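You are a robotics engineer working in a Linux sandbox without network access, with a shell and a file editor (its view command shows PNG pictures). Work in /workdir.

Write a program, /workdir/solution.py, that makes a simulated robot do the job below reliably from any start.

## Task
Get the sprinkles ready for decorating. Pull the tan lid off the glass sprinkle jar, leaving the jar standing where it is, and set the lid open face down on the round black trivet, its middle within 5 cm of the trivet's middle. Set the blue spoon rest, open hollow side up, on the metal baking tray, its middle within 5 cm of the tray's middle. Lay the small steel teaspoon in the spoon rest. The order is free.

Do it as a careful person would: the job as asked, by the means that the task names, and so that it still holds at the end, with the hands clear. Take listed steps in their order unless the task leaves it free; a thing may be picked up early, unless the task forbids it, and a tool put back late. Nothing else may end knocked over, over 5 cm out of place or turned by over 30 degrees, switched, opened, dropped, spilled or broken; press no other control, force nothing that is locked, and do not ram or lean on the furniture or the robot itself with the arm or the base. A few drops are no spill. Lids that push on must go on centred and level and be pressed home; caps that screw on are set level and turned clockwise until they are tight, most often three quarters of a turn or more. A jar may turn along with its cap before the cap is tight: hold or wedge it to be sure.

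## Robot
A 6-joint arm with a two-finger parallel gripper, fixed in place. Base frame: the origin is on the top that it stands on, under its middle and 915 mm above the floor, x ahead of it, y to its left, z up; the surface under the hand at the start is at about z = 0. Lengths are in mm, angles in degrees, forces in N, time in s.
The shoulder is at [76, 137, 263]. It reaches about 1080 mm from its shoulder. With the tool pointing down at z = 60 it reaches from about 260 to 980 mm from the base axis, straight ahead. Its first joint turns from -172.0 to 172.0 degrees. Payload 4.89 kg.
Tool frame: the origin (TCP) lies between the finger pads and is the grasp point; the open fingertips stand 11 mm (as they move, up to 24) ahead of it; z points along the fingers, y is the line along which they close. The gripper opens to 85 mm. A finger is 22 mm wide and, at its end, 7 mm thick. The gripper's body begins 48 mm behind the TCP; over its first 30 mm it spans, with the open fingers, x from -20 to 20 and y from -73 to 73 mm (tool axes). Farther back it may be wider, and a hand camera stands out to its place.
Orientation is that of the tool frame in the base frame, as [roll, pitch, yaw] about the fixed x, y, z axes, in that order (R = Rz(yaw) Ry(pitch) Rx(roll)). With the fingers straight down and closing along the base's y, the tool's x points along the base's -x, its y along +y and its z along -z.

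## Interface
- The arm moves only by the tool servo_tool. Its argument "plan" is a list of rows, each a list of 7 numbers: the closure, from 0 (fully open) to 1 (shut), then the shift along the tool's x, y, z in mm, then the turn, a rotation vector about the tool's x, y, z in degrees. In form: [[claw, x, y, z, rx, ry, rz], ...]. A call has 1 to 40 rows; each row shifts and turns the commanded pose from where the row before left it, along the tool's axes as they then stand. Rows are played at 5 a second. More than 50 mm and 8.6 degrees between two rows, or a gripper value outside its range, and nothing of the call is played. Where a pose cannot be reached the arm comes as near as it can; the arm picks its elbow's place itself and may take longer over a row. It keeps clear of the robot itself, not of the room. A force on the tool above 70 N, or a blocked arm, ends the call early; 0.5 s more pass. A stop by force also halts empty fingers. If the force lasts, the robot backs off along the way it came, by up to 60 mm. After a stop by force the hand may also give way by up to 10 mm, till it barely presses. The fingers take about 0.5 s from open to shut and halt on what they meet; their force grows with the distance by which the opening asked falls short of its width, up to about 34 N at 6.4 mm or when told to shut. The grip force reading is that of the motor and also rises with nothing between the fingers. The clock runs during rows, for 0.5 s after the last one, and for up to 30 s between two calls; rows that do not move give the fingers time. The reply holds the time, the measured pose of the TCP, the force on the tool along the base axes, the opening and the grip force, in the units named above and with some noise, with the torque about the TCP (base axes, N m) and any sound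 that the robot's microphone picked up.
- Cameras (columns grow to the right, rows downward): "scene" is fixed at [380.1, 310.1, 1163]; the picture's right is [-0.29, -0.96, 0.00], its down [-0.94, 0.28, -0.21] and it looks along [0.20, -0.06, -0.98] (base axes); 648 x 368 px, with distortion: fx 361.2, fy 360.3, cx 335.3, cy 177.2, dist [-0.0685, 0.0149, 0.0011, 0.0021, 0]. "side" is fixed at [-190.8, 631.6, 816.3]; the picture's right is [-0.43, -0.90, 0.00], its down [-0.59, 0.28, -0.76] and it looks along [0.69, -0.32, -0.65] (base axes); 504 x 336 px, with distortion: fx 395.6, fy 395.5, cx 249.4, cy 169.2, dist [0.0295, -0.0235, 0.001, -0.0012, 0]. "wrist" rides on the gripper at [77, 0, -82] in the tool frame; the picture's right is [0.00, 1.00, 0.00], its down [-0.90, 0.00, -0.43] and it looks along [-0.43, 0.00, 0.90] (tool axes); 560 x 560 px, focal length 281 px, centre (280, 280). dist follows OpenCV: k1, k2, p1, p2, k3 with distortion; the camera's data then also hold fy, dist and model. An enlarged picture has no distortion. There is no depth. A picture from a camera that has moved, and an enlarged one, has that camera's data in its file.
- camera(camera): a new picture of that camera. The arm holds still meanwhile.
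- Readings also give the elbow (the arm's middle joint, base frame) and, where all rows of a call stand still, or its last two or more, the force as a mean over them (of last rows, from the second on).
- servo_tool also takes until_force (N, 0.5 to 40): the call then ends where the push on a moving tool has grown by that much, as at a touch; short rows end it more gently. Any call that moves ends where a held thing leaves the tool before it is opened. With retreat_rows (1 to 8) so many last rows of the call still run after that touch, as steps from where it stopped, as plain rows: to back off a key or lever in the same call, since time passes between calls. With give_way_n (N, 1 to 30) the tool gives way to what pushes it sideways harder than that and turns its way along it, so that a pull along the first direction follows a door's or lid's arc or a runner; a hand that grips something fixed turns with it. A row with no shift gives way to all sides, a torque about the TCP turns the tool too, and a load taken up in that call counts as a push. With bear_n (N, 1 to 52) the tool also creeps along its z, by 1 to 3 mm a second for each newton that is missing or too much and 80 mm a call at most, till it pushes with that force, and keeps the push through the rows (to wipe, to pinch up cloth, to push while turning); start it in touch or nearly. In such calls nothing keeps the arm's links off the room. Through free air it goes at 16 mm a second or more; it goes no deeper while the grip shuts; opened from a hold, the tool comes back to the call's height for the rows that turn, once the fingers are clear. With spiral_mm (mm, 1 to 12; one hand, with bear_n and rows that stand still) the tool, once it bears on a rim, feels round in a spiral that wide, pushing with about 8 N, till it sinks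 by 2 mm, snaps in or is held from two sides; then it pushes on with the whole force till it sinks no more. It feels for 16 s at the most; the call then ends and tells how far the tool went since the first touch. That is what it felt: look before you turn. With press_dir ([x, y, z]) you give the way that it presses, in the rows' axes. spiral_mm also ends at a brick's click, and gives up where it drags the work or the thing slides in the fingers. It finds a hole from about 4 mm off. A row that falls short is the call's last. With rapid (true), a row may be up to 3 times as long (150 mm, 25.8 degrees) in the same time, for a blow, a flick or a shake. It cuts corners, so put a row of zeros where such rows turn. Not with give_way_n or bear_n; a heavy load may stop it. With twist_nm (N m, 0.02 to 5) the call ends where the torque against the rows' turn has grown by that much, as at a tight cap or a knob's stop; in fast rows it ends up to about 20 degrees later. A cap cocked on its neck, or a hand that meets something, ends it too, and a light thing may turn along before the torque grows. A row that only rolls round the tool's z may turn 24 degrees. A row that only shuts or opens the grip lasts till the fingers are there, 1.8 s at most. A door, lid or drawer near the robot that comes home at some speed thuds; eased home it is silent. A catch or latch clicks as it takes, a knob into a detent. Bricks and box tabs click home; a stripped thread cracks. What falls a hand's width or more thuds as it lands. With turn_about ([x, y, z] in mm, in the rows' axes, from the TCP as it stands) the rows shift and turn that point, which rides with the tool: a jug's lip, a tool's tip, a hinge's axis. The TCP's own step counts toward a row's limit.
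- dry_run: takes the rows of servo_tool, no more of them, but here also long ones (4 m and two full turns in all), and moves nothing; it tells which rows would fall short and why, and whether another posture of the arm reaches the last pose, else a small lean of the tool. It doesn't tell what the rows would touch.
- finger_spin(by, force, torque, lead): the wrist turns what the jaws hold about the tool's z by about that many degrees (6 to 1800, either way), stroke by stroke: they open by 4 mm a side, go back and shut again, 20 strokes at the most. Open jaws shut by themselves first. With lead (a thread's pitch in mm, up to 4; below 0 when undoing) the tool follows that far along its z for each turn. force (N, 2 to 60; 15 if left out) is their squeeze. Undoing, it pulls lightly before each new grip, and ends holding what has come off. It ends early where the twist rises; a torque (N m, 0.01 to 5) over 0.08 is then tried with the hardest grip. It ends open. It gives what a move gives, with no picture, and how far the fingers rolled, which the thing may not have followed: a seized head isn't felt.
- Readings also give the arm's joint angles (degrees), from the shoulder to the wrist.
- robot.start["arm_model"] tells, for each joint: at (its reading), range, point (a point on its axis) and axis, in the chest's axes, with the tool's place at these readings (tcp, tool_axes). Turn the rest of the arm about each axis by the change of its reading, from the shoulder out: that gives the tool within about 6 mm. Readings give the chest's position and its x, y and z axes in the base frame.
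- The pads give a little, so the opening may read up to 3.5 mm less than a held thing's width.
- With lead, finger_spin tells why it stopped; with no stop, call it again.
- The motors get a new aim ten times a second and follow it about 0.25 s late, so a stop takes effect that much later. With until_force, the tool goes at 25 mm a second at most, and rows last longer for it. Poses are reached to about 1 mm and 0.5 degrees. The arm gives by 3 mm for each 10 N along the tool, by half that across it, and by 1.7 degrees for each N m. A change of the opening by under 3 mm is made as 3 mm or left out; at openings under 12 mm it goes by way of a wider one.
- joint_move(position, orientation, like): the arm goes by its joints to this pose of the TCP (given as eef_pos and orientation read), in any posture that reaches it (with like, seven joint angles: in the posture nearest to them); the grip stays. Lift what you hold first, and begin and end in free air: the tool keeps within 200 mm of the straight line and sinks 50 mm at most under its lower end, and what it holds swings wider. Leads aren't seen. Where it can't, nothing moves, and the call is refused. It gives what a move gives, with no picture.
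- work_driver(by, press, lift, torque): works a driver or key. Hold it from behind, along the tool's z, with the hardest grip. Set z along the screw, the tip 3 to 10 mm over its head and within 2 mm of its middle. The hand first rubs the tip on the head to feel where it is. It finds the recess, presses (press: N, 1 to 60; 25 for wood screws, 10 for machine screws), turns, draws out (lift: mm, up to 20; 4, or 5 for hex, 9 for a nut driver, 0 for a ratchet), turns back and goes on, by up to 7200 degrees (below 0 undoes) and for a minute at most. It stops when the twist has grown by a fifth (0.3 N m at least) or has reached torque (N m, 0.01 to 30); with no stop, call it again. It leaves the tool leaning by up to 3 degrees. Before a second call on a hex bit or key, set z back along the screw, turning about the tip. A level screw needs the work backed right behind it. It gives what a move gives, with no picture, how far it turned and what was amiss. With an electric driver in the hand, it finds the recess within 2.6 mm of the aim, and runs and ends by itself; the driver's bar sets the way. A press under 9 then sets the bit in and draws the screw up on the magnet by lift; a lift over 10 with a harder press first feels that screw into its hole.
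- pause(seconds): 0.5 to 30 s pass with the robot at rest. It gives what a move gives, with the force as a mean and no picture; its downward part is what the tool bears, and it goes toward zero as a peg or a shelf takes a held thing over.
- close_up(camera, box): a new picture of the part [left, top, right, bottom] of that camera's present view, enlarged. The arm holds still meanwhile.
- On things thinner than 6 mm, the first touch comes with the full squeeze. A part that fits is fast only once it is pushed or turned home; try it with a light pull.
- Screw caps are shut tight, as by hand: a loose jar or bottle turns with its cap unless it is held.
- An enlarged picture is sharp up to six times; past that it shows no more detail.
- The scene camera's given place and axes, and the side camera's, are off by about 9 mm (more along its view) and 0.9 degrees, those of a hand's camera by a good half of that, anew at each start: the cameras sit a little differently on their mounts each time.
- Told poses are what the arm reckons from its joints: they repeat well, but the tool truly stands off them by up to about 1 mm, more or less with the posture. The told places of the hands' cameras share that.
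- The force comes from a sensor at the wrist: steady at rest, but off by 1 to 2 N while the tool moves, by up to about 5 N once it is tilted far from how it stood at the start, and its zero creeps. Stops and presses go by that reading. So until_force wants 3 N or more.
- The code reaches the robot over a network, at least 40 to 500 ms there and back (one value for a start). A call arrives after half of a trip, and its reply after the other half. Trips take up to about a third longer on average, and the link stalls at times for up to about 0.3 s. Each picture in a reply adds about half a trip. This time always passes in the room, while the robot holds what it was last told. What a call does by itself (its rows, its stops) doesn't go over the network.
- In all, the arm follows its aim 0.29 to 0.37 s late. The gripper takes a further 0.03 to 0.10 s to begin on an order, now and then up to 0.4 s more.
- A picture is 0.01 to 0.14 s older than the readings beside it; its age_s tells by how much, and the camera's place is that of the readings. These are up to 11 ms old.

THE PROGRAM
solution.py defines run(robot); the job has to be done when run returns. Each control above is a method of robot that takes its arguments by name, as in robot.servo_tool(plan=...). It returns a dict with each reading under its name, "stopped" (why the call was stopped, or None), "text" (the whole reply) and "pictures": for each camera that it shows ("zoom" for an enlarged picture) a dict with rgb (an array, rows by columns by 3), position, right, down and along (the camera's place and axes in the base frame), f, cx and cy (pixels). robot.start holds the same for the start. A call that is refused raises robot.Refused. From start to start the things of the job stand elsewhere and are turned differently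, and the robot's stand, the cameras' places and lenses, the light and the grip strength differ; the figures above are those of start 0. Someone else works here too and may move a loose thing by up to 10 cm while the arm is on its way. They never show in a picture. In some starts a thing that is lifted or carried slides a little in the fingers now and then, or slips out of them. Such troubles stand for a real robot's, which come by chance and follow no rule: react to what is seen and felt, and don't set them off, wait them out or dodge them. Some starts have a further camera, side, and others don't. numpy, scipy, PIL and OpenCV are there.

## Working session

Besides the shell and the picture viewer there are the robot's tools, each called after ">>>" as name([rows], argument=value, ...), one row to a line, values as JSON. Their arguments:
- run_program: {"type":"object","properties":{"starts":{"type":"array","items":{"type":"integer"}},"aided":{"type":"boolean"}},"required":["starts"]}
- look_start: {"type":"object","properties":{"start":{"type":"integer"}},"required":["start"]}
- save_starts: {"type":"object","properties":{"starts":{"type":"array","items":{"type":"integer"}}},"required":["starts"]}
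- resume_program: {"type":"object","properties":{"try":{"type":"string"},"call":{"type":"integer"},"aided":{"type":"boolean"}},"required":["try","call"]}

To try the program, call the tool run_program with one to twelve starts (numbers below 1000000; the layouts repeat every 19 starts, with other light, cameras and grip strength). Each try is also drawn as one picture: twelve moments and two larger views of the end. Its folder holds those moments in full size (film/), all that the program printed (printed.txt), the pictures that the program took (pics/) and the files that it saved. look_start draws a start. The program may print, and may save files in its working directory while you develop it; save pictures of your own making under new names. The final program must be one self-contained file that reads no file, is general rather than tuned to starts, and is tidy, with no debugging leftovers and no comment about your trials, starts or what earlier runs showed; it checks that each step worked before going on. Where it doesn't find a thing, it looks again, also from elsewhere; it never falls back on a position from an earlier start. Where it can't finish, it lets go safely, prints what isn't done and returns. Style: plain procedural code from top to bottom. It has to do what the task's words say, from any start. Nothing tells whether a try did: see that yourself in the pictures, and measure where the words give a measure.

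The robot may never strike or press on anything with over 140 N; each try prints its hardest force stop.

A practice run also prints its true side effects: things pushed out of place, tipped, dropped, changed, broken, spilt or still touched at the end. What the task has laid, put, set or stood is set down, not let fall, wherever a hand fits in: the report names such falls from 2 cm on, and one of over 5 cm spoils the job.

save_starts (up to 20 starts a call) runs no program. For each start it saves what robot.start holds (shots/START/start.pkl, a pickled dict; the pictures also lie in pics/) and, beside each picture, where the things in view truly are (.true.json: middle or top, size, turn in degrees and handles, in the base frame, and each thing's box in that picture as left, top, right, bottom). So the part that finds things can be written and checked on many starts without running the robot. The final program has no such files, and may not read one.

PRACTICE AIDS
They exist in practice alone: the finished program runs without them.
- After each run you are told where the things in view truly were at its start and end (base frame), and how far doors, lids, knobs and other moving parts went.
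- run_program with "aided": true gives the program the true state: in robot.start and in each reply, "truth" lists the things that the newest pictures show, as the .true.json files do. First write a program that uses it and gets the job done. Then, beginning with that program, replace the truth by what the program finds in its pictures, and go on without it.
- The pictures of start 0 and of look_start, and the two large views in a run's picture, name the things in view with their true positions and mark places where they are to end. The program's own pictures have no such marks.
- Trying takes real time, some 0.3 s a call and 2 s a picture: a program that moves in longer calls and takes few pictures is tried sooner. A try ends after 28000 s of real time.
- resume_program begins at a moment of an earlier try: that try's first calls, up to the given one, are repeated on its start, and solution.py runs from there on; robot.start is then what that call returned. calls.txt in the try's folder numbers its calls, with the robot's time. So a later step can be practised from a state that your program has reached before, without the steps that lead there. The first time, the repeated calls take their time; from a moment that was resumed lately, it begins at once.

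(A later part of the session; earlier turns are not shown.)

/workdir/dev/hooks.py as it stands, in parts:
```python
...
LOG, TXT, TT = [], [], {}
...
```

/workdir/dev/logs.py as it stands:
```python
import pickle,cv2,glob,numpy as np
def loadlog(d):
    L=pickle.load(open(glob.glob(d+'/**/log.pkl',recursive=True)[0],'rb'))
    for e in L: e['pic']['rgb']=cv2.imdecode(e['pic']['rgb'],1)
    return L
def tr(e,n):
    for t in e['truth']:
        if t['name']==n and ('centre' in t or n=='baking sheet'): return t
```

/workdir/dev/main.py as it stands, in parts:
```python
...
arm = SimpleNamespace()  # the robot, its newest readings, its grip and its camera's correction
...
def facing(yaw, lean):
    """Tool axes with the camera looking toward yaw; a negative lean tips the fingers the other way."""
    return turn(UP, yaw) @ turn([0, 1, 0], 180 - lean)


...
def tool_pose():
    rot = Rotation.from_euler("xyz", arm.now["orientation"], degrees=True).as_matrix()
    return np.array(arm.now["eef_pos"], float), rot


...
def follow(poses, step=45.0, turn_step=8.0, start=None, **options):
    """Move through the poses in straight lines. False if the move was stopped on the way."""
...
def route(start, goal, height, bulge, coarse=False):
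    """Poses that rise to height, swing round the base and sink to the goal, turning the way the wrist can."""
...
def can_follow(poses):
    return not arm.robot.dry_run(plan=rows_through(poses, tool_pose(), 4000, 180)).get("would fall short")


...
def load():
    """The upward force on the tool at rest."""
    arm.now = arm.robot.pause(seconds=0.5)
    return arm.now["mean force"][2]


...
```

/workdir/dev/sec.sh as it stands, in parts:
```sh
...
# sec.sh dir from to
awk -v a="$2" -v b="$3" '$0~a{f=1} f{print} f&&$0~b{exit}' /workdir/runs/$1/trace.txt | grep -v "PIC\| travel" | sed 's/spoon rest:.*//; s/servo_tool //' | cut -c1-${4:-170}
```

View /workdir/runs/015_start7/film.png

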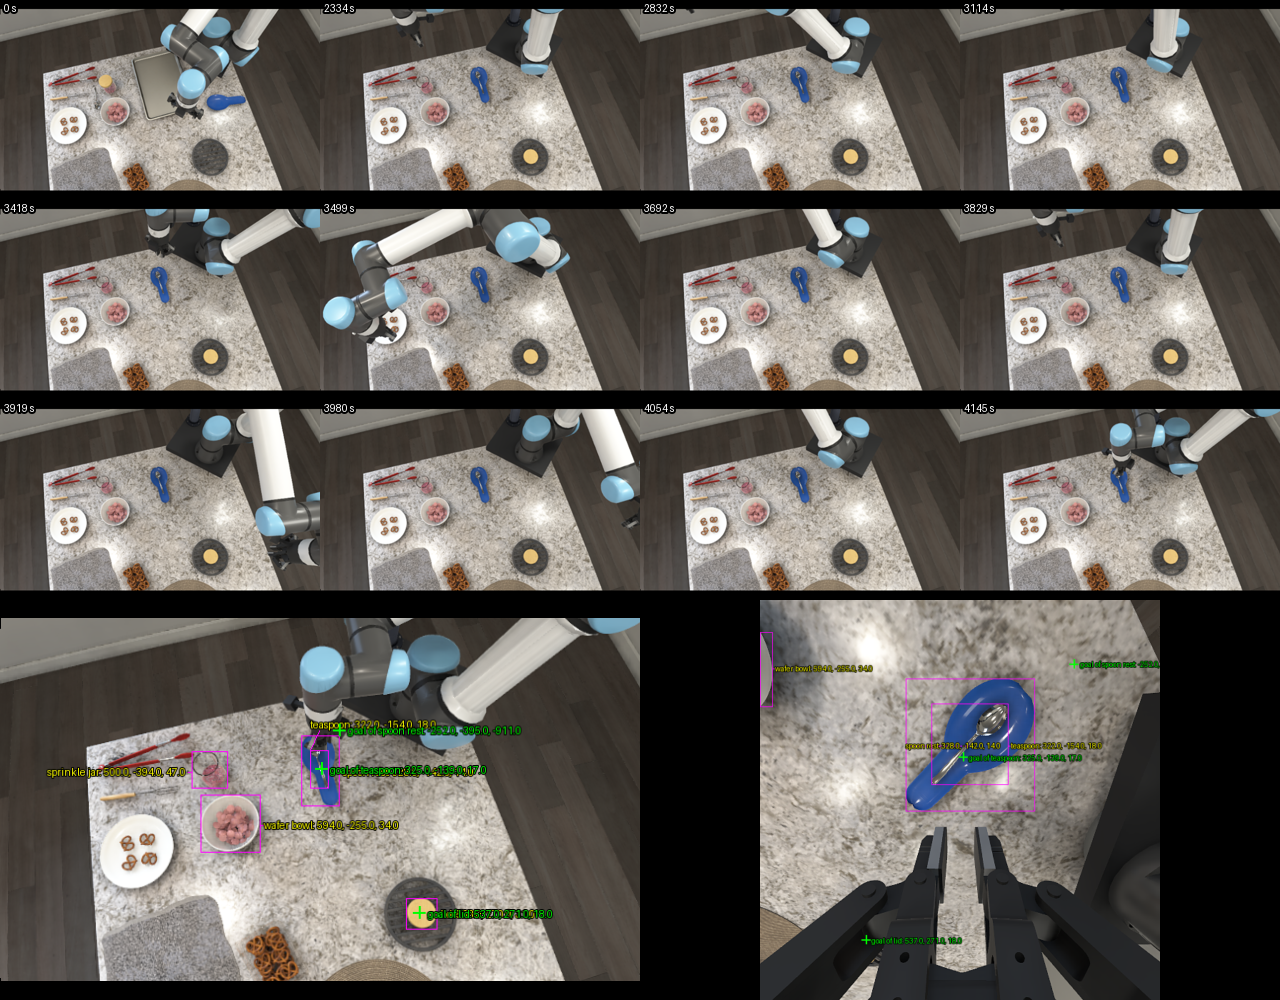

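```bash
cd /workdir && grep -v "^ *T \| travel" runs/015_start7/trace.txt | sed 's/servo_tool //' | cut -c1-200 | awk '$1<175' | grep -v "PIC" | sed -n 1,140p; python3 - <<'E'
import sys; sys.path.insert(0,'dev')
import logs
L=logs.loadlog('runs/015_start7')
for e in L[:30]:
    t=[x for x in (e['truth'] or []) if x['name'] in('baking tray','baking sheet')]
    print(e['tag'],e['cam'],e['now']['time_s'],[(x['name'],x.get('centre') or x.get('top')) for x in t])
E
```

```text
   0.0 search (view, lid, [240.0, 0.0, 0.0], 850) -> ([485.8, -377.4, 85.0] y0 s0.93, [471.0, -410.0, 19.0] y0 s0.91) [1.7s]
   0.0 search (view, trivet, [240.0, 0.0, 0.0], 850) -> ([538.0, 272.9, 0.0] y0 s0.89) [0.4s]
   0.0 search (view, tray, [240.0, 0.0, 0.0], 850) -> ([315.9, -142.5, 0.0] y46 s0.48) [2.2s]
   0.0 search (view, spoon rest, [240.0, 0.0, 0.0], 850) -> ([230.9, 218.5, 2.0] y308 s0.96) [1.4s]
   0.0 search (view, wafer bowl, [240.0, 0.0, 0.0], 850) -> ([587.8, -253.4, 0.0] y0 s0.89) [0.5s]
   9.4   n12 [533.3, -63.0, 310.3] [179.9, -0.2, 107.7] F[0.4, 0.1, 0.4] M[-0.03, 0.06, 0.0] w85.0 g0.0  
  14.6   n20 [532.1, -76.1, 310.1] [-180.0, -0.2, -122.6] F[0.3, 0.2, 0.1] M[-0.01, 0.05, 0.0] w85.0 g0.0  
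  18.1   n12 [620.1, -81.3, 194.8] [-179.8, -20.0, 172.3] F[0.9, -1.4, -0.6] M[0.2, 0.16, -0.06] w85.0 g0.1  
  18.1 fit_camera_mount ((view, view, view), [535.5, -69.9, 0.0]) -> [-0.7, 1.8, 0.4, 0.8, 0.1, -0.1] [1.1s]
  22.7   n12 [586.5, 302.0, 204.9] [-179.9, -12.0, -149.8] F[1.1, -1.1, -1.1] M[0.14, 0.17, -0.05] w85.0 g0.1  
  22.7 search (view, trivet, [538.0, 272.9, 0.0], 260) -> ([538.4, 270.8, 0.0] y0 s0.86) [0.2s]
  22.7 locate (trivet) -> [538.4, 270.8, 0.0] y0 s0.86 [0.3s]
  28.2   n21 [535.4, -406.7, 246.8] [179.8, -12.3, 149.8] F[0.6, -0.1, -0.2] M[0.02, 0.08, 0.01] w85.0 g0.1  
  28.2 search (view, lid, [485.8, -377.4, 85.0], 260) -> ([491.6, -379.7, 85.0] y0 s0.92) [0.5s]
  28.2 locate (lid) -> [491.6, -379.7, 85.0] y0 s0.92 [0.6s]
  29.9   n1 [535.6, -406.4, 246.9] [179.9, -12.3, 149.9] F[0.56, -0.35, -0.15] M[0.06, 0.13, 0.0] w85.0 g0.0  
  32.1   n4 [492.1, -379.3, 237.5] [-179.9, 0.4, 150.1] F[0.0, -0.1, 0.6] M[0.03, 0.0, 0.01] w85.0 g0.1  
  32.1 approach (lid, [491.6, -379.7, 85.0] y0 s0.92, ([538.4, 270.8, 19.0] y0 s0.00, [538.4, 270.8, 19.0] y15 s0.00, [538.4, 270.8, 19.0] y30 s0.00, [538.4, 270.8, 19.0] y45 s0.00), ()) -> ((0, 180, 
  32.1 search (view, lid, [491.6, -379.7, 85.0], 130) -> ([491.2, -379.8, 85.0] y0 s0.90) [0.5s]
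  33.7   n1 [491.1, -380.3, 218.0] [179.9, -0.1, 150.2] F[0.8, 0.0, 0.6] M[0.01, 0.12, 0.01] w85.0 g0.1  
  38.1   n9 [491.2, -379.7, 129.8] [179.9, -0.1, 150.1] F[0.1, 0.0, 0.5] M[0.01, 0.01, 0.01] w85.0 g0.1  
  40.6   n9 [491.0, -379.9, 113.3] [179.9, -0.1, 149.6] F[-0.1, 0.1, 0.9] M[-0.01, 0.01, 0.01] w85.0 g0.1  
  40.6 feel_toward ([491.2, -379.8, 112.5], R) -> 0.84 [0.0s]
  40.6 search (view, lid, [491.2, -379.8, 85.0], 7) -> ([491.1, -379.3, 85.0] y0 s0.87) [0.1s]
  42.0   pause n0 [491.1, -379.9, 113.4] [179.9, -0.1, 149.6] F[0.09, 0.22, 0.77] M[-0.07, 0.04, 0.0] w85.0 g0.0  
  42.0 load () -> 0.77 [0.0s]
  44.3   n1 [491.1, -379.6, 113.6] [179.9, -0.1, 149.6] F[-0.15, 0.89, 2.14] M[0.0, 0.0, -0.01] w68.6 g22.4  
  44.3 take (lid, [491.6, -379.7, 85.0] y0 s0.92, ([538.4, 270.8, 19.0] y0 s0.00, [538.4, 270.8, 19.0] y15 s0.00, [538.4, 270.8, 19.0] y30 s0.00, [538.4, 270.8, 19.0] y45 s0.00), ()) -> (0, 180, 0) [1
  45.9   n4 [491.3, -379.5, 114.2] [-175.6, 0.2, 149.7] F[-0.1, -0.8, 3.5] M[0.11, 0.1, -0.01] w68.6 g22.1  pop
  47.3   n3 [490.9, -380.3, 121.3] [179.9, 0.1, 149.8] F[0.2, 0.4, -0.1] M[-0.06, 0.04, 0.0] w68.6 g21.9  
  48.4   pause n0 [490.8, -380.2, 121.3] [180.0, 0.1, 149.8] F[0.24, 0.45, -0.13] M[-0.03, 0.05, 0.0] w68.6 g22.8  
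  48.4 load () -> -0.13 [0.0s]
  48.4 pull_off ([491.2, -379.8, 85.0] y0 s0.90) -> None [0.0s]
  49.9   n3 [490.6, -380.0, 144.6] [180.0, 0.0, 149.8] F[0.3, 0.0, -0.2] M[0.0, 0.04, -0.01] w68.6 g23.1  
  54.6   n19 [539.5, 271.1, 145.9] [179.8, 0.0, -135.0] F[0.2, 0.0, -0.2] M[0.01, 0.01, 0.0] w68.6 g22.8  
  54.6 search (view, trivet, [538.4, 270.8, 0.0], 130) -> ([537.1, 269.4, 0.0] y0 s0.85) [0.1s]
  59.3   n9 [539.3, 270.6, 57.0] [-179.7, -0.2, -135.0] F[0.6, 0.0, 0.1] M[0.01, 0.1, 0.0] w68.6 g22.8  
  61.7   n10 [539.2, 270.4, 46.6] [-179.9, 0.2, -135.1] F[0.1, 0.3, 0.5] M[-0.01, 0.01, 0.01] w68.6 g22.7 stopped in row 8: the force on the tool changed by as much as was asked; the commanded pose no
  61.7 feel_toward ([538.4, 270.8, 38.5], R) -> 8.15 [0.0s]
  62.9   n1 [539.1, 270.4, 46.5] [-179.9, 0.2, -135.1] F[0.28, -0.02, 0.28] M[0.01, 0.05, 0.01] w85.0 g0.0  
  64.3   n3 [539.0, 270.3, 76.2] [-179.9, 0.2, -135.1] F[0.4, -0.3, -0.4] M[0.02, 0.07, 0.0] w85.0 g0.0  
  65.5   n2 [538.8, 270.1, 157.2] [-179.9, 0.2, -135.1] F[0.1, 0.2, 0.1] M[-0.03, 0.01, -0.02] w85.0 g0.1  
  65.5 set_down (lid, (0, 180, 0), [491.2, -379.8, 85.0] y0 s0.90, trivet) -> None [0.2s]
  65.5 lid_step (()) -> False [2.2s]
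  67.5   n5 [565.3, 320.3, 204.3] [179.9, -11.9, -120.0] F[0.8, -0.8, -1.1] M[0.07, 0.14, -0.04] w85.0 g0.1  
  67.5 search (view, trivet, [537.1, 269.4, 0.0], 260) -> ([538.5, 270.5, 0.0] y0 s0.85) [0.2s]
  67.5 locate (trivet) -> [538.5, 270.5, 0.0] y0 s0.85 [0.3s]
  69.0   n1 [568.0, 319.7, 183.3] [179.9, -11.9, -120.0] F[0.8, -0.9, -0.6] M[0.12, 0.13, -0.05] w85.0 g0.1  
  69.0 search (view, lid, [538.4, 270.8, 19.0], 260) -> ([539.4, 268.9, 19.0] y0 s0.91) [0.4s]
  69.0 locate (lid) -> [539.4, 268.9, 19.0] y0 s0.91 [0.5s]
  69.0 lid_step (()) -> True [0.8s]
  74.2   n18 [373.8, -140.7, 326.7] [-179.8, -11.9, 180.0] F[0.8, -0.8, -0.4] M[0.12, 0.13, -0.04] w85.0 g0.1  
  74.2 search (view, tray, [315.9, -142.5, 0.0], 260) -> ([325.7, -142.8, 0.0] y46 s0.78) [0.9s]
  74.2 locate (tray) -> [325.7, -142.8, 0.0] y46 s0.78 [1.1s]
  79.2   n14 [237.4, 230.0, 214.2] [-180.0, -0.2, -120.1] F[0.6, -0.5, 0.7] M[0.06, 0.07, 0.01] w85.0 g0.1  
  79.2 search (view, spoon rest, [230.9, 218.5, 2.0], 260) -> ([232.2, 214.0, 2.0] y308 s0.94) [0.4s]
  79.2 locate (spoon rest) -> [232.2, 214.0, 2.0] y308 s0.94 [0.6s]
  81.0   n1 [237.6, 229.9, 214.2] [-180.0, -0.2, -120.1] F[0.55, -0.17, 0.38] M[-0.02, 0.03, 0.02] w68.2 g0.1  
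  84.4   n12 [186.7, 271.0, 146.5] [179.9, -20.0, -51.6] F[-0.3, 0.7, -0.1] M[-0.11, -0.04, -0.01] w68.2 g0.0  
  84.4 approach (spoon rest, [232.2, 214.0, 2.0] y308 s0.94, ([325.7, -142.8, 4.0] y46 s0.00, [325.7, -142.8, 4.0] y226 s0.00), ()) -> ((-25, 180, -20), 308.3) [0.1s]
  84.4 search (view, spoon rest, [232.2, 214.0, 2.0], 130) -> ([232.0, 215.4, 2.0] y309 s0.91) [0.4s]
  85.9   n1 [190.9, 266.7, 127.8] [179.9, -19.9, -51.1] F[-0.4, 0.6, 0.3] M[-0.07, -0.06, 0.01] w68.2 g0.0  
  90.2   n9 [209.9, 244.1, 45.7] [-179.8, -19.9, -51.6] F[0.3, 0.5, 0.3] M[-0.06, 0.04, -0.02] w68.2 g0.1  
  92.8   n9 [213.6, 238.6, 28.7] [-179.8, -19.9, -51.6] F[-0.5, 0.4, 0.3] M[-0.05, -0.07, 0.01] w68.2 g0.1  
  92.8 feel_toward ([213.2, 238.8, 29.0], R) -> 0.52 [0.0s]
  92.8 search (view, spoon rest, [232.0, 215.4, 2.0], 7) -> ([232.6, 215.4, 2.0] y310 s0.90) [0.1s]
  94.3   pause n0 [213.6, 238.7, 28.8] [-179.8, -19.9, -51.6] F[-0.18, 0.43, 0.25] M[-0.03, -0.03, 0.0] w68.2 g0.1  
  94.3 load () -> 0.25 [0.0s]
  96.1   n1 [213.3, 239.0, 28.5] [-179.9, -20.1, -51.3] F[-0.6, 0.54, 0.66] M[-0.04, -0.06, -0.01] w49.1 g22.9  
  96.1 take (spoon rest, [232.2, 214.0, 2.0] y308 s0.94, ([325.7, -142.8, 4.0] y46 s0.00, [325.7, -142.8, 4.0] y226 s0.00), ()) -> (-25, 180, -20) [0.7s]
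  97.8   n4 [212.5, 238.3, 73.9] [-179.9, -19.9, -51.2] F[0.0, 0.4, -2.4] M[-0.04, 0.03, -0.03] w49.1 g23.1  
 101.7   n14 [345.7, -121.6, 83.0] [-179.8, -20.1, -134.1] F[1.7, -0.7, -3.6] M[0.11, 0.25, -0.11] w49.1 g22.1  
 101.7 search (view, tray, [325.7, -142.8, 0.0], 130) -> () [0.4s]
 104.9   n5 [346.8, -120.4, 41.2] [-179.9, -20.1, -133.7] F[1.0, -0.5, -1.3] M[0.09, 0.24, -0.14] w48.8 g22.2  thud
 107.7   n10 [346.2, -121.6, 24.1] [180.0, -19.8, -133.9] F[1.0, -0.1, 1.5] M[0.03, 0.27, -0.08] w48.8 g22.1  
 107.7 feel_toward ([346.5, -121.2, 23.0], R) -> 1.17 [0.0s]
 108.7   n1 [346.3, -121.6, 23.8] [-179.9, -19.7, -133.9] F[1.6, -0.9, -1.4] M[0.08, 0.17, -0.04] w48.8 g21.5 stopped in row 1: the force on the tool changed by as much as was asked; the commanded pos
 109.8   n1 [346.4, -121.6, 23.7] [180.0, -20.0, -133.9] F[1.1, -2.0, -0.8] M[0.15, 0.12, -0.12] w48.8 g22.0 stopped in row 1: the force on the tool changed by as much as was asked; the commanded pose
 109.8 feel_toward ([346.5, -121.2, 1.0], R) -> 22.68 [0.0s]
 111.0   n1 [346.4, -121.6, 23.6] [180.0, -20.0, -133.9] F[1.22, -1.15, -0.99] M[0.12, 0.25, -0.1] w65.9 g0.1  
 112.4   n3 [346.2, -121.5, 53.7] [180.0, -20.0, -133.9] F[0.9, -0.9, -2.2] M[0.06, 0.2, -0.09] w65.9 g0.0  
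 113.6   n2 [365.5, -102.5, 128.6] [-179.9, -20.0, -133.9] F[1.0, -1.6, -1.6] M[0.18, 0.2, -0.11] w65.9 g0.0  
 113.6 set_down (spoon rest, (-25, 180, -20), [232.0, 215.4, 2.0] y309 s0.91, tray) -> None [0.5s]
 113.6 rest_step (()) -> False [2.8s]
 115.8   n5 [376.0, -114.2, 325.0] [179.7, -12.0, -150.0] F[0.2, -0.5, -1.1] M[0.05, 0.06, -0.03] w65.9 g0.0  
 115.8 search (view, tray, [325.7, -142.8, 0.0], 260) -> () [0.9s]
 120.6   n14 [354.3, -193.6, 324.7] [179.8, -11.8, 119.9] F[0.3, 0.1, 0.4] M[-0.03, 0.06, 0.02] w65.9 g0.1  
 120.6 search (view, tray, [325.7, -142.8, 0.0], 260) -> () [0.9s]
 120.6 search (view, tray, [240.0, 0.0, 0.0], 850) -> () [2.1s]
 125.2   n1 [354.9, -192.0, 324.9] [-179.6, -12.3, 119.9] F[0.0, -0.3, -0.1] M[0.05, 0.0, 0.0] w65.9 g0.1  
 125.2 search (view, tray, [325.7, -142.8, 0.0], 260) -> () [1.0s]
 128.6   n6 [267.1, -251.5, 324.4] [179.8, -12.0, 90.2] F[0.1, 0.4, 1.2] M[-0.11, 0.01, 0.02] w65.9 g0.0  
 128.6 search (view, tray, [267.0, -194.0, 0.0], 260) -> () [0.9s]
 128.6 search (view, tray, [240.0, 0.0, 0.0], 850) -> () [2.1s]
 134.5   n8 [358.4, -49.8, 325.1] [-179.8, -11.9, 120.2] F[-0.1, -0.4, 0.5] M[0.03, -0.02, 0.0] w65.9 g0.1  
 134.5 search (view, tray, [330.0, 0.0, 0.0], 260) -> () [0.9s]
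 138.4   n9 [523.8, -227.8, 329.1] [179.8, 0.0, 119.9] F[0.0, 0.2, 0.1] M[-0.04, 0.0, 0.0] w65.9 g0.0  
 138.4 search (view, tray, [529.9, -235.9, 0.0], 260) -> () [0.9s]
 138.4 search (view, tray, [240.0, 0.0, 0.0], 850) -> ([-198.3, 34.7, 0.0] y5 s0.31) [2.1s]
 138.4 DRY would fall short: row 7, 8, 9, 10, 11, 12 (row 7: the arm would meet the robot's body; short by 131.0 mm and 18.0 degrees; no clear posture reaches th
 138.4 DRY would fall short: row 9, 10, 11, 12 (row 9: the arm would meet the robot's body; short by 109.0 mm and 11.0 degrees; no clear posture reaches the last
 138.4 DRY would fall short: row 8, 9, 10, 11, 12 (row 8: the arm would meet the robot's body; short by 61.0 mm and 9.0 degrees; no clear posture reaches the las
 138.4 DRY would fall short: row 10, 11, 12 (row 10: the arm would meet the robot's body; short by 131.0 mm and 15.0 degrees; no clear posture reaches the last p
 138.4 DRY would fall short: row 8, 9, 10, 11, 12 (row 8: the arm would meet the robot's body; short by 110.0 mm and 14.0 degrees; no clear posture reaches the l
 138.4 DRY would fall short: row 10, 11, 12 (row 10: the arm would meet the robot's body; short by 147.0 mm and 14.0 degrees; no clear posture reaches the last p
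 138.4 DRY would fall short: row 8, 9, 10, 11, 12 (row 8: the arm would meet the robot's body; short by 55.0 mm and 9.0 degrees; no clear posture reaches the las
 138.4 DRY would fall short: row 10, 11, 12 (row 10: the arm would meet the robot's body; short by 136.0 mm and 18.0 degrees; no clear posture reaches the last p
 138.4 DRY would fall short: row 6, 7, 8, 9, 10, 11, 12 (row 6: the arm would meet the robot's body; short by 6.0 mm and 1.0 degrees; no clear posture reaches th
 138.4 DRY would fall short: row 9, 10, 11, 12 (row 9: the arm would meet the robot's body; short by 109.0 mm and 14.0 degrees; no clear posture reaches the last
 138.4 DRY would fall short: row 7, 8, 9, 10, 11, 12 (row 7: the arm would meet the robot's body; short by 89.0 mm and 9.0 degrees; no clear posture reaches the 
 138.4 DRY would fall short: row 9, 10, 11, 12 (row 9: the arm would meet the robot's body; short by 41.0 mm and 3.0 degrees; no clear posture reaches the last p
 138.4 DRY would fall short: row 7, 8, 9, 10, 11, 12 (row 7: the arm would meet the robot's body; short by 125.0 mm and 14.0 degrees; no clear posture reaches th
 138.4 DRY would fall short: row 9, 10, 11, 12 (row 9: the arm would meet the robot's body; short by 107.0 mm and 10.0 degrees; no clear posture reaches the last
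 138.4 DRY would fall short: row 8, 9, 10, 11, 12 (row 8: the arm would meet the robot's body; short by 71.0 mm and 13.0 degrees; no clear posture reaches the la
 138.4 DRY would fall short: row 10, 11, 12 (row 10: the arm would meet the robot's body; short by 159.0 mm and 23.0 degrees; no clear posture reaches the last p
 138.4 DRY would fall short: row 6, 7, 8, 9, 10, 11, 12 (row 6: the arm would meet the robot's body; short by 12.0 mm and 1.0 degrees; another posture of the arm
 138.4 DRY would fall short: row 9, 10, 11, 12 (row 9: the arm would meet the robot's body; short by 95.0 mm and 6.0 degrees; another posture of the arm reaches 
 138.4 DRY would fall short: row 6, 7, 8, 9, 10, 11, 12 (row 6: the arm would meet the robot's body; short by 4.0 mm and 1.0 degrees; no clear posture reaches th
 138.4 DRY would fall short: row 9, 10, 11, 12 (row 9: the arm would meet the robot's body; short by 105.0 mm and 15.0 degrees; no clear posture reaches the last
 147.0   n8 [569.6, -23.8, 329.4] [-179.9, 0.1, 149.8] F[-0.1, -0.6, 0.4] M[0.09, -0.03, 0.0] w65.9 g0.0  
 147.0 search (view, tray, [579.2, -30.4, 0.0], 260) -> () [0.8s]
 152.0   n15 [410.7, -468.6, 323.9] [-179.9, -12.2, 90.2] F[-0.3, 0.3, 0.9] M[-0.06, -0.05, 0.0] w65.9 g0.1  
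 152.0 search (view, tray, [410.1, -410.1, 0.0], 260) -> () [0.7s]
 152.0 search (view, tray, [240.0, 0.0, 0.0], 850) -> () [2.0s]
 158.6   n12 [108.6, -303.5, 329.3] [179.9, 0.0, 59.9] F[0.5, -0.3, 0.2] M[0.03, 0.07, 0.0] w65.9 g0.0  
 158.6 search (view, tray, [102.0, -313.8, 0.0], 260) -> () [0.9s]
 164.5   n19 [255.5, 194.0, 329.8] [-179.9, 0.0, 179.8] F[0.3, -0.1, 0.1] M[0.02, 0.04, -0.01] w65.9 g0.1  
 164.5 search (view, tray, [267.0, 194.0, 0.0], 260) -> () [0.9s]
 164.5 search (view, tray, [240.0, 0.0, 0.0], 850) -> () [2.0s]
 170.9   n10 [541.2, 179.6, 329.2] [180.0, -0.1, -179.9] F[-0.2, 0.1, 0.2] M[-0.02, -0.03, 0.02] w65.9 g0.2  
 170.9 search (view, tray, [551.6, 179.2, 0.0], 260) -> () [0.8s]
0 wrist 9.4 [('baking sheet', [315.0, -145.0, 4.0]), ('baking tray', [315.0, -145.0, 9.0])]
1 wrist 14.6 [('baking sheet', [315.0, -145.0, 4.0]), ('baking tray', [315.0, -145.0, 9.0])]
2 wrist 18.1 [('baking sheet', [315.0, -145.0, 4.0])]
3 wrist 22.7 [('baking sheet', [315.0, -145.0, 4.0])]
4 wrist 28.2 [('baking sheet', [315.0, -145.0, 4.0]), ('baking tray', [315.0, -145.0, 9.0])]
5 wrist 32.1 [('baking sheet', [315.0, -145.0, 4.0]), ('baking tray', [315.0, -145.0, 9.0])]
6 wrist 40.6 [('baking sheet', [315.0, -145.0, 4.0]), ('baking tray', [315.0, -145.0, 9.0])]
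7 wrist 54.6 [('baking sheet', [315.0, -145.0, 4.0])]
8 wrist 67.5 [('baking sheet', [315.0, -145.0, 4.0])]
9 wrist 69.0 [('baking sheet', [315.0, -145.0, 4.0])]
10 wrist 74.2 [('baking sheet', [315.0, -145.0, 4.0]), ('baking tray', [315.0, -145.0, 9.0])]
11 wrist 79.2 [('baking sheet', [315.0, -145.0, 4.0]), ('baking tray', [315.0, -145.0, 9.0])]
12 wrist 84.4 [('baking sheet', [315.0, -145.0, 4.0])]
13 wrist 92.8 [('baking sheet', [315.0, -145.0, 4.0]), ('baking tray', [315.0, -145.0, 9.0])]
14 wrist 101.7 [('baking sheet', [163.0, -491.0, -362.0])]
15 wrist 115.8 [('baking sheet', [-252.0, -395.0, -911.0])]
16 wrist 120.6 [('baking sheet', [-252.0, -395.0, -911.0])]
17 scene 120.6 [('baking sheet', [-252.0, -395.0, -911.0])]
18 wrist 125.2 [('baking sheet', [-252.0, -395.0, -911.0])]
19 wrist 128.6 [('baking sheet', [-252.0, -395.0, -911.0])]
20 scene 128.6 [('baking sheet', [-252.0, -395.0, -911.0])]
21 wrist 134.5 [('baking sheet', [-252.0, -395.0, -911.0])]
22 wrist 138.4 [('baking sheet', [-252.0, -395.0, -911.0])]
23 scene 138.4 [('baking sheet', [-252.0, -395.0, -911.0])]
24 wrist 147.0 [('baking sheet', [-252.0, -395.0, -911.0])]
25 wrist 152.0 [('baking sheet', [-252.0, -395.0, -911.0])]
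26 scene 152.0 [('baking sheet', [-252.0, -395.0, -911.0])]
27 wrist 158.6 [('baking sheet', [-252.0, -395.0, -911.0])]
28 wrist 164.5 [('baking sheet', [-252.0, -395.0, -911.0])]
29 scene 164.5 [('baking sheet', [-252.0, -395.0, -911.0])]
```

```bash
cd /workdir && awk '/take .spoon rest/{f=1} f{print} /set_down .spoon rest/{exit}' runs/015_start7/trace.txt | sed 's/servo_tool //; s/T lid.*spoon rest/T rest/' | cut -c1-220; sed -n 60,75p runs/015_start7/calls.txt | cut -c1-300; ls runs/015_start7/ runs/015_start7/film; ls runs/015_start7/pics | head -30
```

```text
  96.1 take (spoon rest, [232.2, 214.0, 2.0] y308 s0.94, ([325.7, -142.8, 4.0] y46 s0.00, [325.7, -142.8, 4.0] y226 s0.00), ()) -> (-25, 180, -20) [0.7s]
  97.8   n4 [212.5, 238.3, 73.9] [-179.9, -19.9, -51.2] F[0.0, 0.4, -2.4] M[-0.04, 0.03, -0.03] w49.1 g23.1  
            T rest:[230.0, 216.0, 53.0] y-52.0 t28 teaspoon:[580.0, -410.0, 7.0] y45.0 t0
 101.7   n14 [345.7, -121.6, 83.0] [-179.8, -20.1, -134.1] F[1.7, -0.7, -3.6] M[0.11, 0.25, -0.11] w49.1 g22.1  
            T rest:[328.0, -139.0, 65.0] y-136.0 t38 teaspoon:[580.0, -410.0, 7.0] y45.0 t0
 101.7 travel (([346.5, -121.2, 81.0], R), 74.03) -> True [0.0s]
 101.7 PIC 14 wrist
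 101.7 search (view, tray, [325.7, -142.8, 0.0], 130) -> () [0.4s]
 104.9   n5 [346.8, -120.4, 41.2] [-179.9, -20.1, -133.7] F[1.0, -0.5, -1.3] M[0.09, 0.24, -0.14] w48.8 g22.2  thud
            T rest:[328.0, -139.0, 28.0] y-135.0 t16 teaspoon:[580.0, -410.0, 7.0] y45.0 t0
 107.7   n10 [346.2, -121.6, 24.1] [180.0, -19.8, -133.9] F[1.0, -0.1, 1.5] M[0.03, 0.27, -0.08] w48.8 g22.1  
            T rest:[327.0, -141.0, 14.0] y-134.0 t10 teaspoon:[580.0, -410.0, 7.0] y45.0 t0
 107.7 feel_toward ([346.5, -121.2, 23.0], R) -> 1.17 [0.0s]
 108.7   n1 [346.3, -121.6, 23.8] [-179.9, -19.7, -133.9] F[1.6, -0.9, -1.4] M[0.08, 0.17, -0.04] w48.8 g21.5 stopped in row 1: the force on the tool changed by as much as was asked; the commanded pose now lies on the ro
            T rest:[327.0, -141.0, 14.0] y-134.0 t11 teaspoon:[580.0, -410.0, 7.0] y45.0 t0
 109.8   n1 [346.4, -121.6, 23.7] [180.0, -20.0, -133.9] F[1.1, -2.0, -0.8] M[0.15, 0.12, -0.12] w48.8 g22.0 stopped in row 1: the force on the tool changed by as much as was asked; the commanded pose now lies on the row
            T rest:[327.0, -141.0, 14.0] y-134.0 t11 teaspoon:[580.0, -410.0, 7.0] y45.0 t0
 109.8 feel_toward ([346.5, -121.2, 1.0], R) -> 22.68 [0.0s]
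 111.0   n1 [346.4, -121.6, 23.6] [180.0, -20.0, -133.9] F[1.22, -1.15, -0.99] M[0.12, 0.25, -0.1] w65.9 g0.1  
 112.4   n3 [346.2, -121.5, 53.7] [180.0, -20.0, -133.9] F[0.9, -0.9, -2.2] M[0.06, 0.2, -0.09] w65.9 g0.0  
 113.6   n2 [365.5, -102.5, 128.6] [-179.9, -20.0, -133.9] F[1.0, -1.6, -1.6] M[0.18, 0.2, -0.11] w65.9 g0.0  
 113.6 set_down (spoon rest, (-25, 180, -20), [232.0, 215.4, 2.0] y309 s0.91, tray) -> None [0.5s]
60 97.8 s servo_tool
61 98.1 s dry_run
62 101.7 s servo_tool
63 101.8 s camera
64 104.9 s servo_tool
65 107.7 s servo_tool
66 108.7 s servo_tool
67 109.8 s servo_tool
68 111.0 s servo_tool
69 112.4 s servo_tool
70 113.6 s servo_tool
71 113.8 s dry_run
72 115.8 s servo_tool
73 115.9 s camera
74 117.0 s dry_run
75 120.6 s servo_tool
runs/015_start7/:
calls.txt
film
film.png
log.pkl
pics
printed.txt
solution.py
trace.txt

runs/015_start7/film:
00_0s.png
01_2334s.png
02_2832s.png
03_3114s.png
04_3418s.png
05_3499s.png
06_3692s.png
07_3829s.png
08_3919s.png
09_3980s.png
10_4054s.png
11_4145s.png
000_scene.json
000_scene.png
000_side.json
000_side.png
000_wrist.json
000_wrist.png
004_wrist.json
004_wrist.png
008_wrist.json
008_wrist.png
011_wrist.json
011_wrist.png
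015_wrist.json
015_wrist.png
019_wrist.json
019_wrist.png
023_wrist.json
023_wrist.png
029_wrist.json
029_wrist.png
040_wrist.json
040_wrist.png
050_wrist.json
050_wrist.png
053_wrist.json
053_wrist.png
057_wrist.json
057_wrist.png
060_wrist.json
060_wrist.png
```

```bash
cd /workdir && for d in runs/014_start* runs/015_start[23678]; do echo $d; awk '/take .spoon rest/{f=1} f{print} /set_down .spoon rest/{exit}' $d/trace.txt | sed 's/servo_tool //; s/T lid.*spoon rest/T rest/; s/teaspoon.*//' | grep -v "PIC\|search\|travel" | cut -c1-150 | sed -n 1,5p; done; grep -n "" runs/015_start4/calls.txt | sed -n 26,36p
```

```text
runs/014_start0
 119.5 take (spoon rest, [796.6, -75.3, 2.0] y297 s0.93, ([655.2, 319.1, 4.0] y4 s0.00, [655.2, 319.1, 4.0] y184 s0.00), ()) -> (-25, 180, 0) [0.5s]
 121.2   n4 [786.1, -52.9, 71.8] [-179.9, -0.2, -63.1] F[-0.7, 0.4, -2.9] M[0.0, -0.05, -0.01] w48.8 g33.8  
            T rest:[797.0, -76.0, 59.0] y-63.0 t1 
 126.1   n18 [681.0, 320.8, 76.8] [180.0, 0.3, -176.3] F[-0.2, 0.0, -2.3] M[0.02, -0.13, 0.01] w48.8 g33.2  
            T rest:[656.0, 319.0, 63.0] y-176.0 t4 
runs/014_start1
 104.0 take (spoon rest, [328.8, -288.3, 2.0] y101 s0.93, ([437.6, -4.3, 4.0] y134 s0.00, [437.6, -4.3, 4.0] y314 s0.00), ()) -> (-25, 180, 0) [0.5s]
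 105.7   n4 [332.8, -313.9, 71.3] [-179.9, 0.3, 100.4] F[-0.5, -0.5, -2.0] M[-0.03, -0.08, -0.03] w48.8 g22.5  
            T rest:[328.0, -287.0, 60.0] y100.0 t0 
 108.8   n10 [455.1, -22.5, 80.2] [179.6, -0.2, 133.7] F[-0.5, -0.8, -2.3] M[0.04, -0.15, 0.01] w48.8 g22.4  
            T rest:[437.0, -3.0, 67.0] y133.0 t3 
runs/014_start5
 102.5 take (spoon rest, [287.3, -335.4, 2.0] y185 s0.93, ([683.1, -347.4, 4.0] y136 s0.00, [683.1, -347.4, 4.0] y316 s0.00), ()) -> (-25, 180, 0) [1.
 104.0   n4 [272.3, -294.0, 71.7] [-179.9, 0.0, -178.9] F[0.4, 0.3, -1.9] M[-0.04, 0.0, -0.02] w48.8 g24.7  
            T rest:[246.0, -294.0, 59.0] y-179.0 t16 
 107.6   n14 [701.8, -365.8, 78.2] [-179.8, -0.2, 135.9] F[-0.4, -0.5, -1.6] M[0.01, -0.11, 0.01] w48.8 g24.6  
            T rest:[683.0, -347.0, 66.0] y136.0 t16 
runs/015_start2
 119.5 take (spoon rest, [506.4, -555.1, 2.0] y288 s0.89, ([644.6, -251.9, 4.0] y137 s0.00, [644.6, -251.9, 4.0] y317 s0.00), ()) -> (-25, 0, 0) [0.7s
 121.3   n4 [498.8, -529.5, 72.2] [-179.6, 0.0, 108.7] F[0.5, -0.8, -1.5] M[0.18, 0.09, 0.0] w48.7 g22.1  
            T rest:[507.0, -555.0, 60.0] y-72.0 t0 
 125.0   n11 [625.3, -234.4, 78.0] [179.9, 0.1, 137.2] F[0.2, -1.0, -1.1] M[0.19, 0.11, 0.0] w48.7 g21.7  
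            T rest:[645.0, -253.0, 64.0] y-43.0 t5 
runs/015_start3
 113.7 take (spoon rest, [503.7, -599.3, 2.0] y354 s0.94, ([633.7, -305.8, 4.0] y120 s0.00, [633.7, -305.8, 4.0] y300 s0.00), ()) -> (-25, 180, 0) [0.
 115.4   n4 [479.1, -596.3, 70.9] [-179.8, 0.0, -5.3] F[0.0, -0.3, -2.4] M[0.06, 0.06, -0.02] w48.7 g26.4  
            T rest:[505.0, -599.0, 59.0] y-6.0 t0 
 120.4   n19 [647.6, -328.5, 78.2] [-180.0, -0.1, 119.5] F[-0.4, -0.2, -1.9] M[-0.04, -0.11, 0.01] w48.7 g27.2  
            T rest:[636.0, -306.0, 66.0] y119.0 t0 
runs/015_start6
 125.5 take (spoon rest, [639.1, -80.2, 2.0] y137 s0.93, ([626.8, 278.1, 4.0] y181 s0.00, [626.8, 278.1, 4.0] y361 s0.00), ()) -> (-25, 180, 0) [0.7s]
 127.3   n4 [655.6, -97.4, 71.4] [-180.0, 0.1, 136.9] F[-0.4, 0.0, -2.1] M[-0.07, -0.12, 0.0] w49.2 g36.4  
            T rest:[637.0, -79.0, 58.0] y136.0 t0 
 131.2   n12 [652.9, 278.6, 78.1] [179.8, 0.2, -178.8] F[0.4, -0.1, -1.9] M[0.04, -0.03, 0.01] w48.8 g36.0  
            T rest:[627.0, 278.0, 63.0] y-179.0 t7 
runs/015_start7
  96.1 take (spoon rest, [232.2, 214.0, 2.0] y308 s0.94, ([325.7, -142.8, 4.0] y46 s0.00, [325.7, -142.8, 4.0] y226 s0.00), ()) -> (-25, 180, -20) [0.
  97.8   n4 [212.5, 238.3, 73.9] [-179.9, -19.9, -51.2] F[0.0, 0.4, -2.4] M[-0.04, 0.03, -0.03] w49.1 g23.1  
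            T rest:[230.0, 216.0, 53.0] y-52.0 t28 
 101.7   n14 [345.7, -121.6, 83.0] [-179.8, -20.1, -134.1] F[1.7, -0.7, -3.6] M[0.11, 0.25, -0.11] w49.1 g22.1  
            T rest:[328.0, -139.0, 65.0] y-136.0 t38 
runs/015_start8
 111.0 take (spoon rest, [411.3, -328.6, 2.0] y125 s0.93, ([674.7, -210.9, 4.0] y136 s0.00, [674.7, -210.9, 4.0] y316 s0.00), ()) -> (-25, 180, 0) [0.
 112.9   n4 [425.1, -349.3, 70.7] [179.7, 0.3, 124.7] F[0.0, -0.2, -2.2] M[-0.02, -0.05, 0.0] w48.8 g36.7  
            T rest:[411.0, -328.0, 58.0] y125.0 t0 
 116.2   n10 [691.9, -227.1, 78.2] [-179.8, -0.3, 136.4] F[0.0, -0.5, -1.7] M[0.02, -0.07, -0.01] w48.8 g36.8  
            T rest:[673.0, -210.0, 66.0] y136.0 t0 
26:26 51.3 s servo_tool
27:27 52.6 s servo_tool
28:28 53.7 s pause
29:29 55.1 s servo_tool
30:30 55.2 s dry_run
31:31 61.7 s servo_tool
32:32 63.2 s servo_tool
33:33 64.5 s servo_tool
34:34 65.3 s servo_tool
35:35 65.6 s dry_run
36:36 67.3 s servo_tool
```

```bash
cd /workdir && cat dev/mont.py; python3 dev/mont.py pics/m1.png 3 1500 runs/015_start7/pics/053_wrist.png runs/015_start7/pics/057_wrist.png runs/015_start7/pics/063_wrist.png 2>&1 || ls runs/015_start7/pics | sed -n 20,40p; ls runs/015_start7/pics | sed -n 20,40p
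```

```text
import sys,cv2,numpy as np
def mont(files,out,cols=3,w=None,labels=True):
    ims=[cv2.imread(f) if isinstance(f,str) else f for f in files]
    if w: ims=[cv2.resize(i,(w,int(i.shape[0]*w/i.shape[1])),interpolation=cv2.INTER_AREA) for i in ims]
    H=max(i.shape[0] for i in ims);W=max(i.shape[1] for i in ims)
    rows=(len(ims)+cols-1)//cols
    o=np.zeros((rows*H,cols*W,3),np.uint8)
    for k,i in enumerate(ims):
        y,x=k//cols*H,k%cols*W
        o[y:y+i.shape[0],x:x+i.shape[1]]=i
        if labels and isinstance(files[k],str):
            p=files[k].split('/'); t=(p[-3][-14:] if len(p)>2 else '')+' '+p[-1][:-4]
            cv2.putText(o,t,(x+3,y+14),0,0.45,(0,255,255),1)
    cv2.imwrite(out,o)
if __name__=='__main__':
    mont(sys.argv[4:],sys.argv[1],int(sys.argv[2]),int(sys.argv[3]) or None)
[ WARN:0@0.031] global loadsave.cpp:275 findDecoder imread_('runs/015_start7/pics/063_wrist.png'): can't open/read file: check file path/integrity
Traceback (most recent call last):
  File "/workdir/dev/mont.py", line 16, in <module>
    mont(sys.argv[4:],sys.argv[1],int(sys.argv[2]),int(sys.argv[3]) or None)
    ~~~~^^^^^^^^^^^^^^^^^^^^^^^^^^^^^^^^^^^^^^^^^^^^^^^^^^^^^^^^^^^^^^^^^^^^
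  File "/workdir/dev/mont.py", line 4, in mont
    if w: ims=[cv2.resize(i,(w,int(i.shape[0]*w/i.shape[1])),interpolation=cv2.INTER_AREA) for i in ims]
                                   ^^^^^^^
AttributeError: 'NoneType' object has no attribute 'shape'
029_wrist.png
040_wrist.json
040_wrist.png
050_wrist.json
050_wrist.png
053_wrist.json
053_wrist.png
057_wrist.json
057_wrist.png
060_wrist.json
060_wrist.png
066_wrist.json
066_wrist.png
071_wrist.json
071_wrist.png
079_wrist.json
079_wrist.png
091_wrist.json
091_wrist.png
095_wrist.json
095_wrist.png
029_wrist.png
040_wrist.json
040_wrist.png
050_wrist.json
050_wrist.png
053_wrist.json
053_wrist.png
057_wrist.json
057_wrist.png
060_wrist.json
060_wrist.png
066_wrist.json
066_wrist.png
071_wrist.json
071_wrist.png
079_wrist.json
079_wrist.png
091_wrist.json
091_wrist.png
095_wrist.json
095_wrist.png
```

```bash
cd /workdir && python3 dev/mont.py pics/m1.png 3 480 runs/015_start7/pics/053_wrist.png runs/015_start7/pics/057_wrist.png runs/015_start7/pics/060_wrist.png
```

```text
(no output)
```

View /workdir/pics/m1.png

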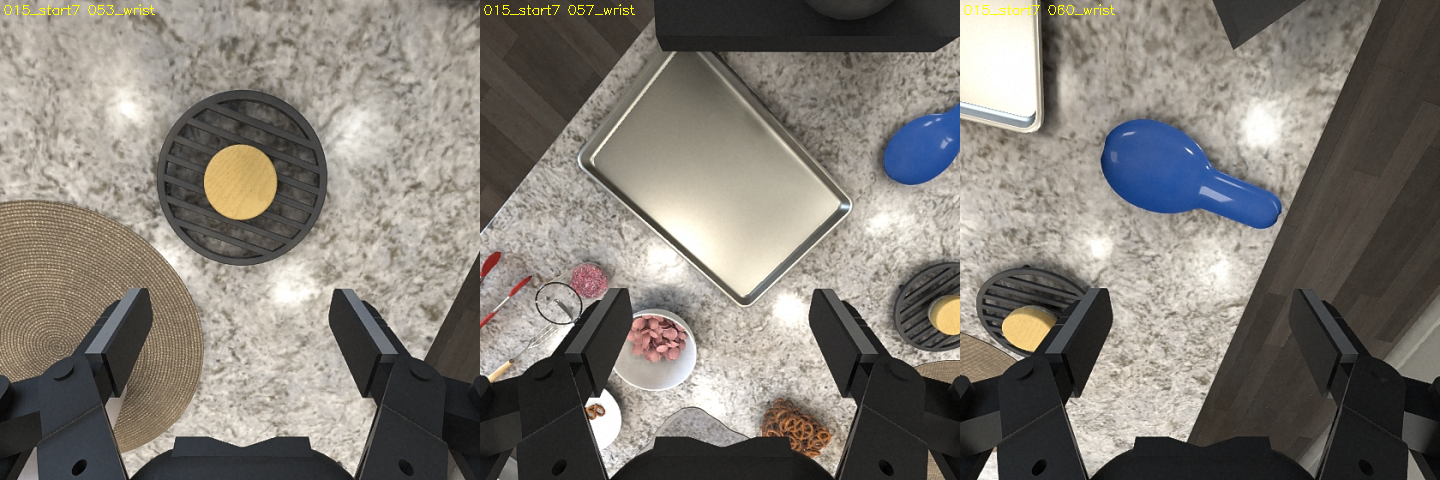

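```bash
cd /workdir && python3 dev/mont.py pics/m1.png 3 480 runs/015_start7/pics/066_wrist.png runs/015_start7/pics/071_wrist.png runs/015_start7/pics/079_wrist.png
```

```text
(no output)
```

View /workdir/pics/m1.png

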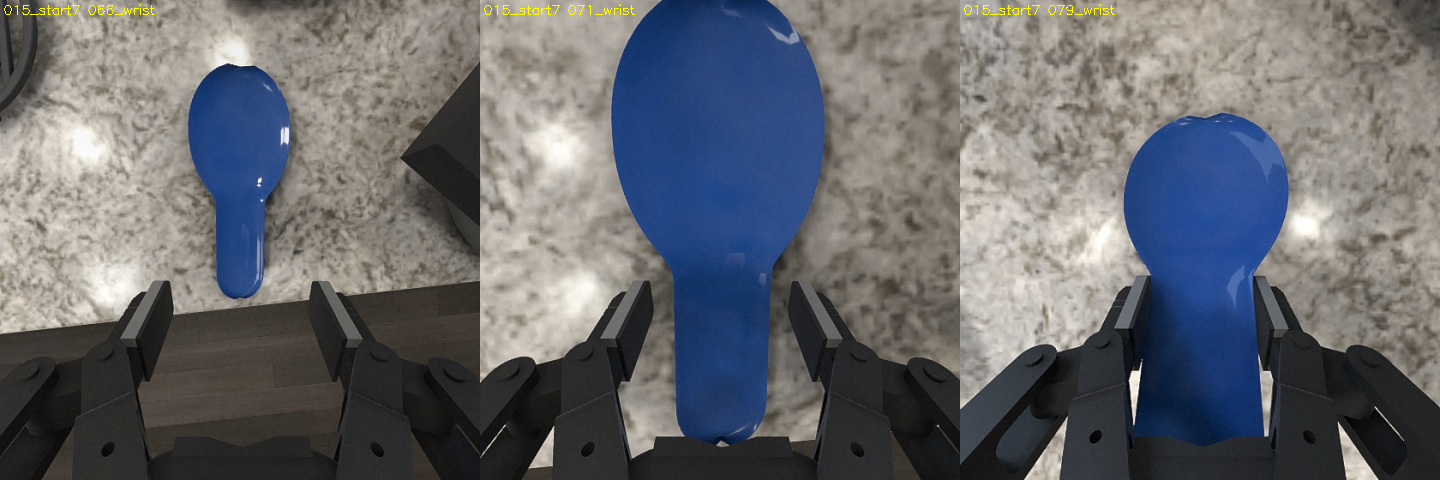

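```bash
cd /workdir && cat > dev/exp.sh <<'E'
#!/bin/sh
# exp.sh file : main + hooks + experiment (defines experiment())
cd /workdir
cat dev/main.py dev/hooks.py dev/exp_head.py "$1" > solution.py
python3 -c "import solution" && rm -rf __pycache__
E
chmod +x dev/exp.sh
cat > dev/exp_head.py <<'E'

def truth(name):
    for t in arm.now.get("truth") or []:
        if "centre" in t: TT[t["name"]] = t
    return TT.get(name)
def tr(name):
    t = truth(name); return f"{t['centre']} y{t['yaw']} t{t.get('tilt')}" if t else None
def real_run(robot):
    if "arm_model" not in robot.start:
        s = pickle.load(open(f"/workdir/shots/{START}/start.pkl", "rb"))
        robot.start = {**s, **robot.start, "arm_model": s["arm_model"], "chest axes": s["chest axes"], "chest position": s["chest position"]}
    vars(arm).update(robot=robot, now=robot.start, claw=0.0, held=None, unladen=0.0, camera_fix=np.zeros(6))
    experiment()
E
cat > dev/e1.py <<'E'
START = 4
def experiment():
    arm.claw = 1.0
    print(arm.robot.start.keys())
    goal = (np.array([11.9, 316.1, 145.5]), facing(73.0 - 0, 0))
    goal = (goal[0], Rotation.from_euler("xyz", [180, 0, -105], degrees=True).as_matrix())
    for bulge in (0, 200):
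        ok = can_follow(route(tool_pose(), goal, 145.5, bulge, coarse=True))
        print(bulge, ok, len(route(tool_pose(), goal, 145.5, bulge)))
        if ok: break
    r = route(tool_pose(), goal, 145.5, bulge)
    for i in range(0, len(r), 3):
        follow(r[i:i + 3], step=49)
        print(arm.now["time_s"], arm.now["eef_pos"], arm.now["orientation"], arm.now["gripper_width"], arm.now["joint angles"], tr("lid"), arm.now["stopped"])
E
dev/exp.sh dev/e1.py
```

```text
(no output)
```

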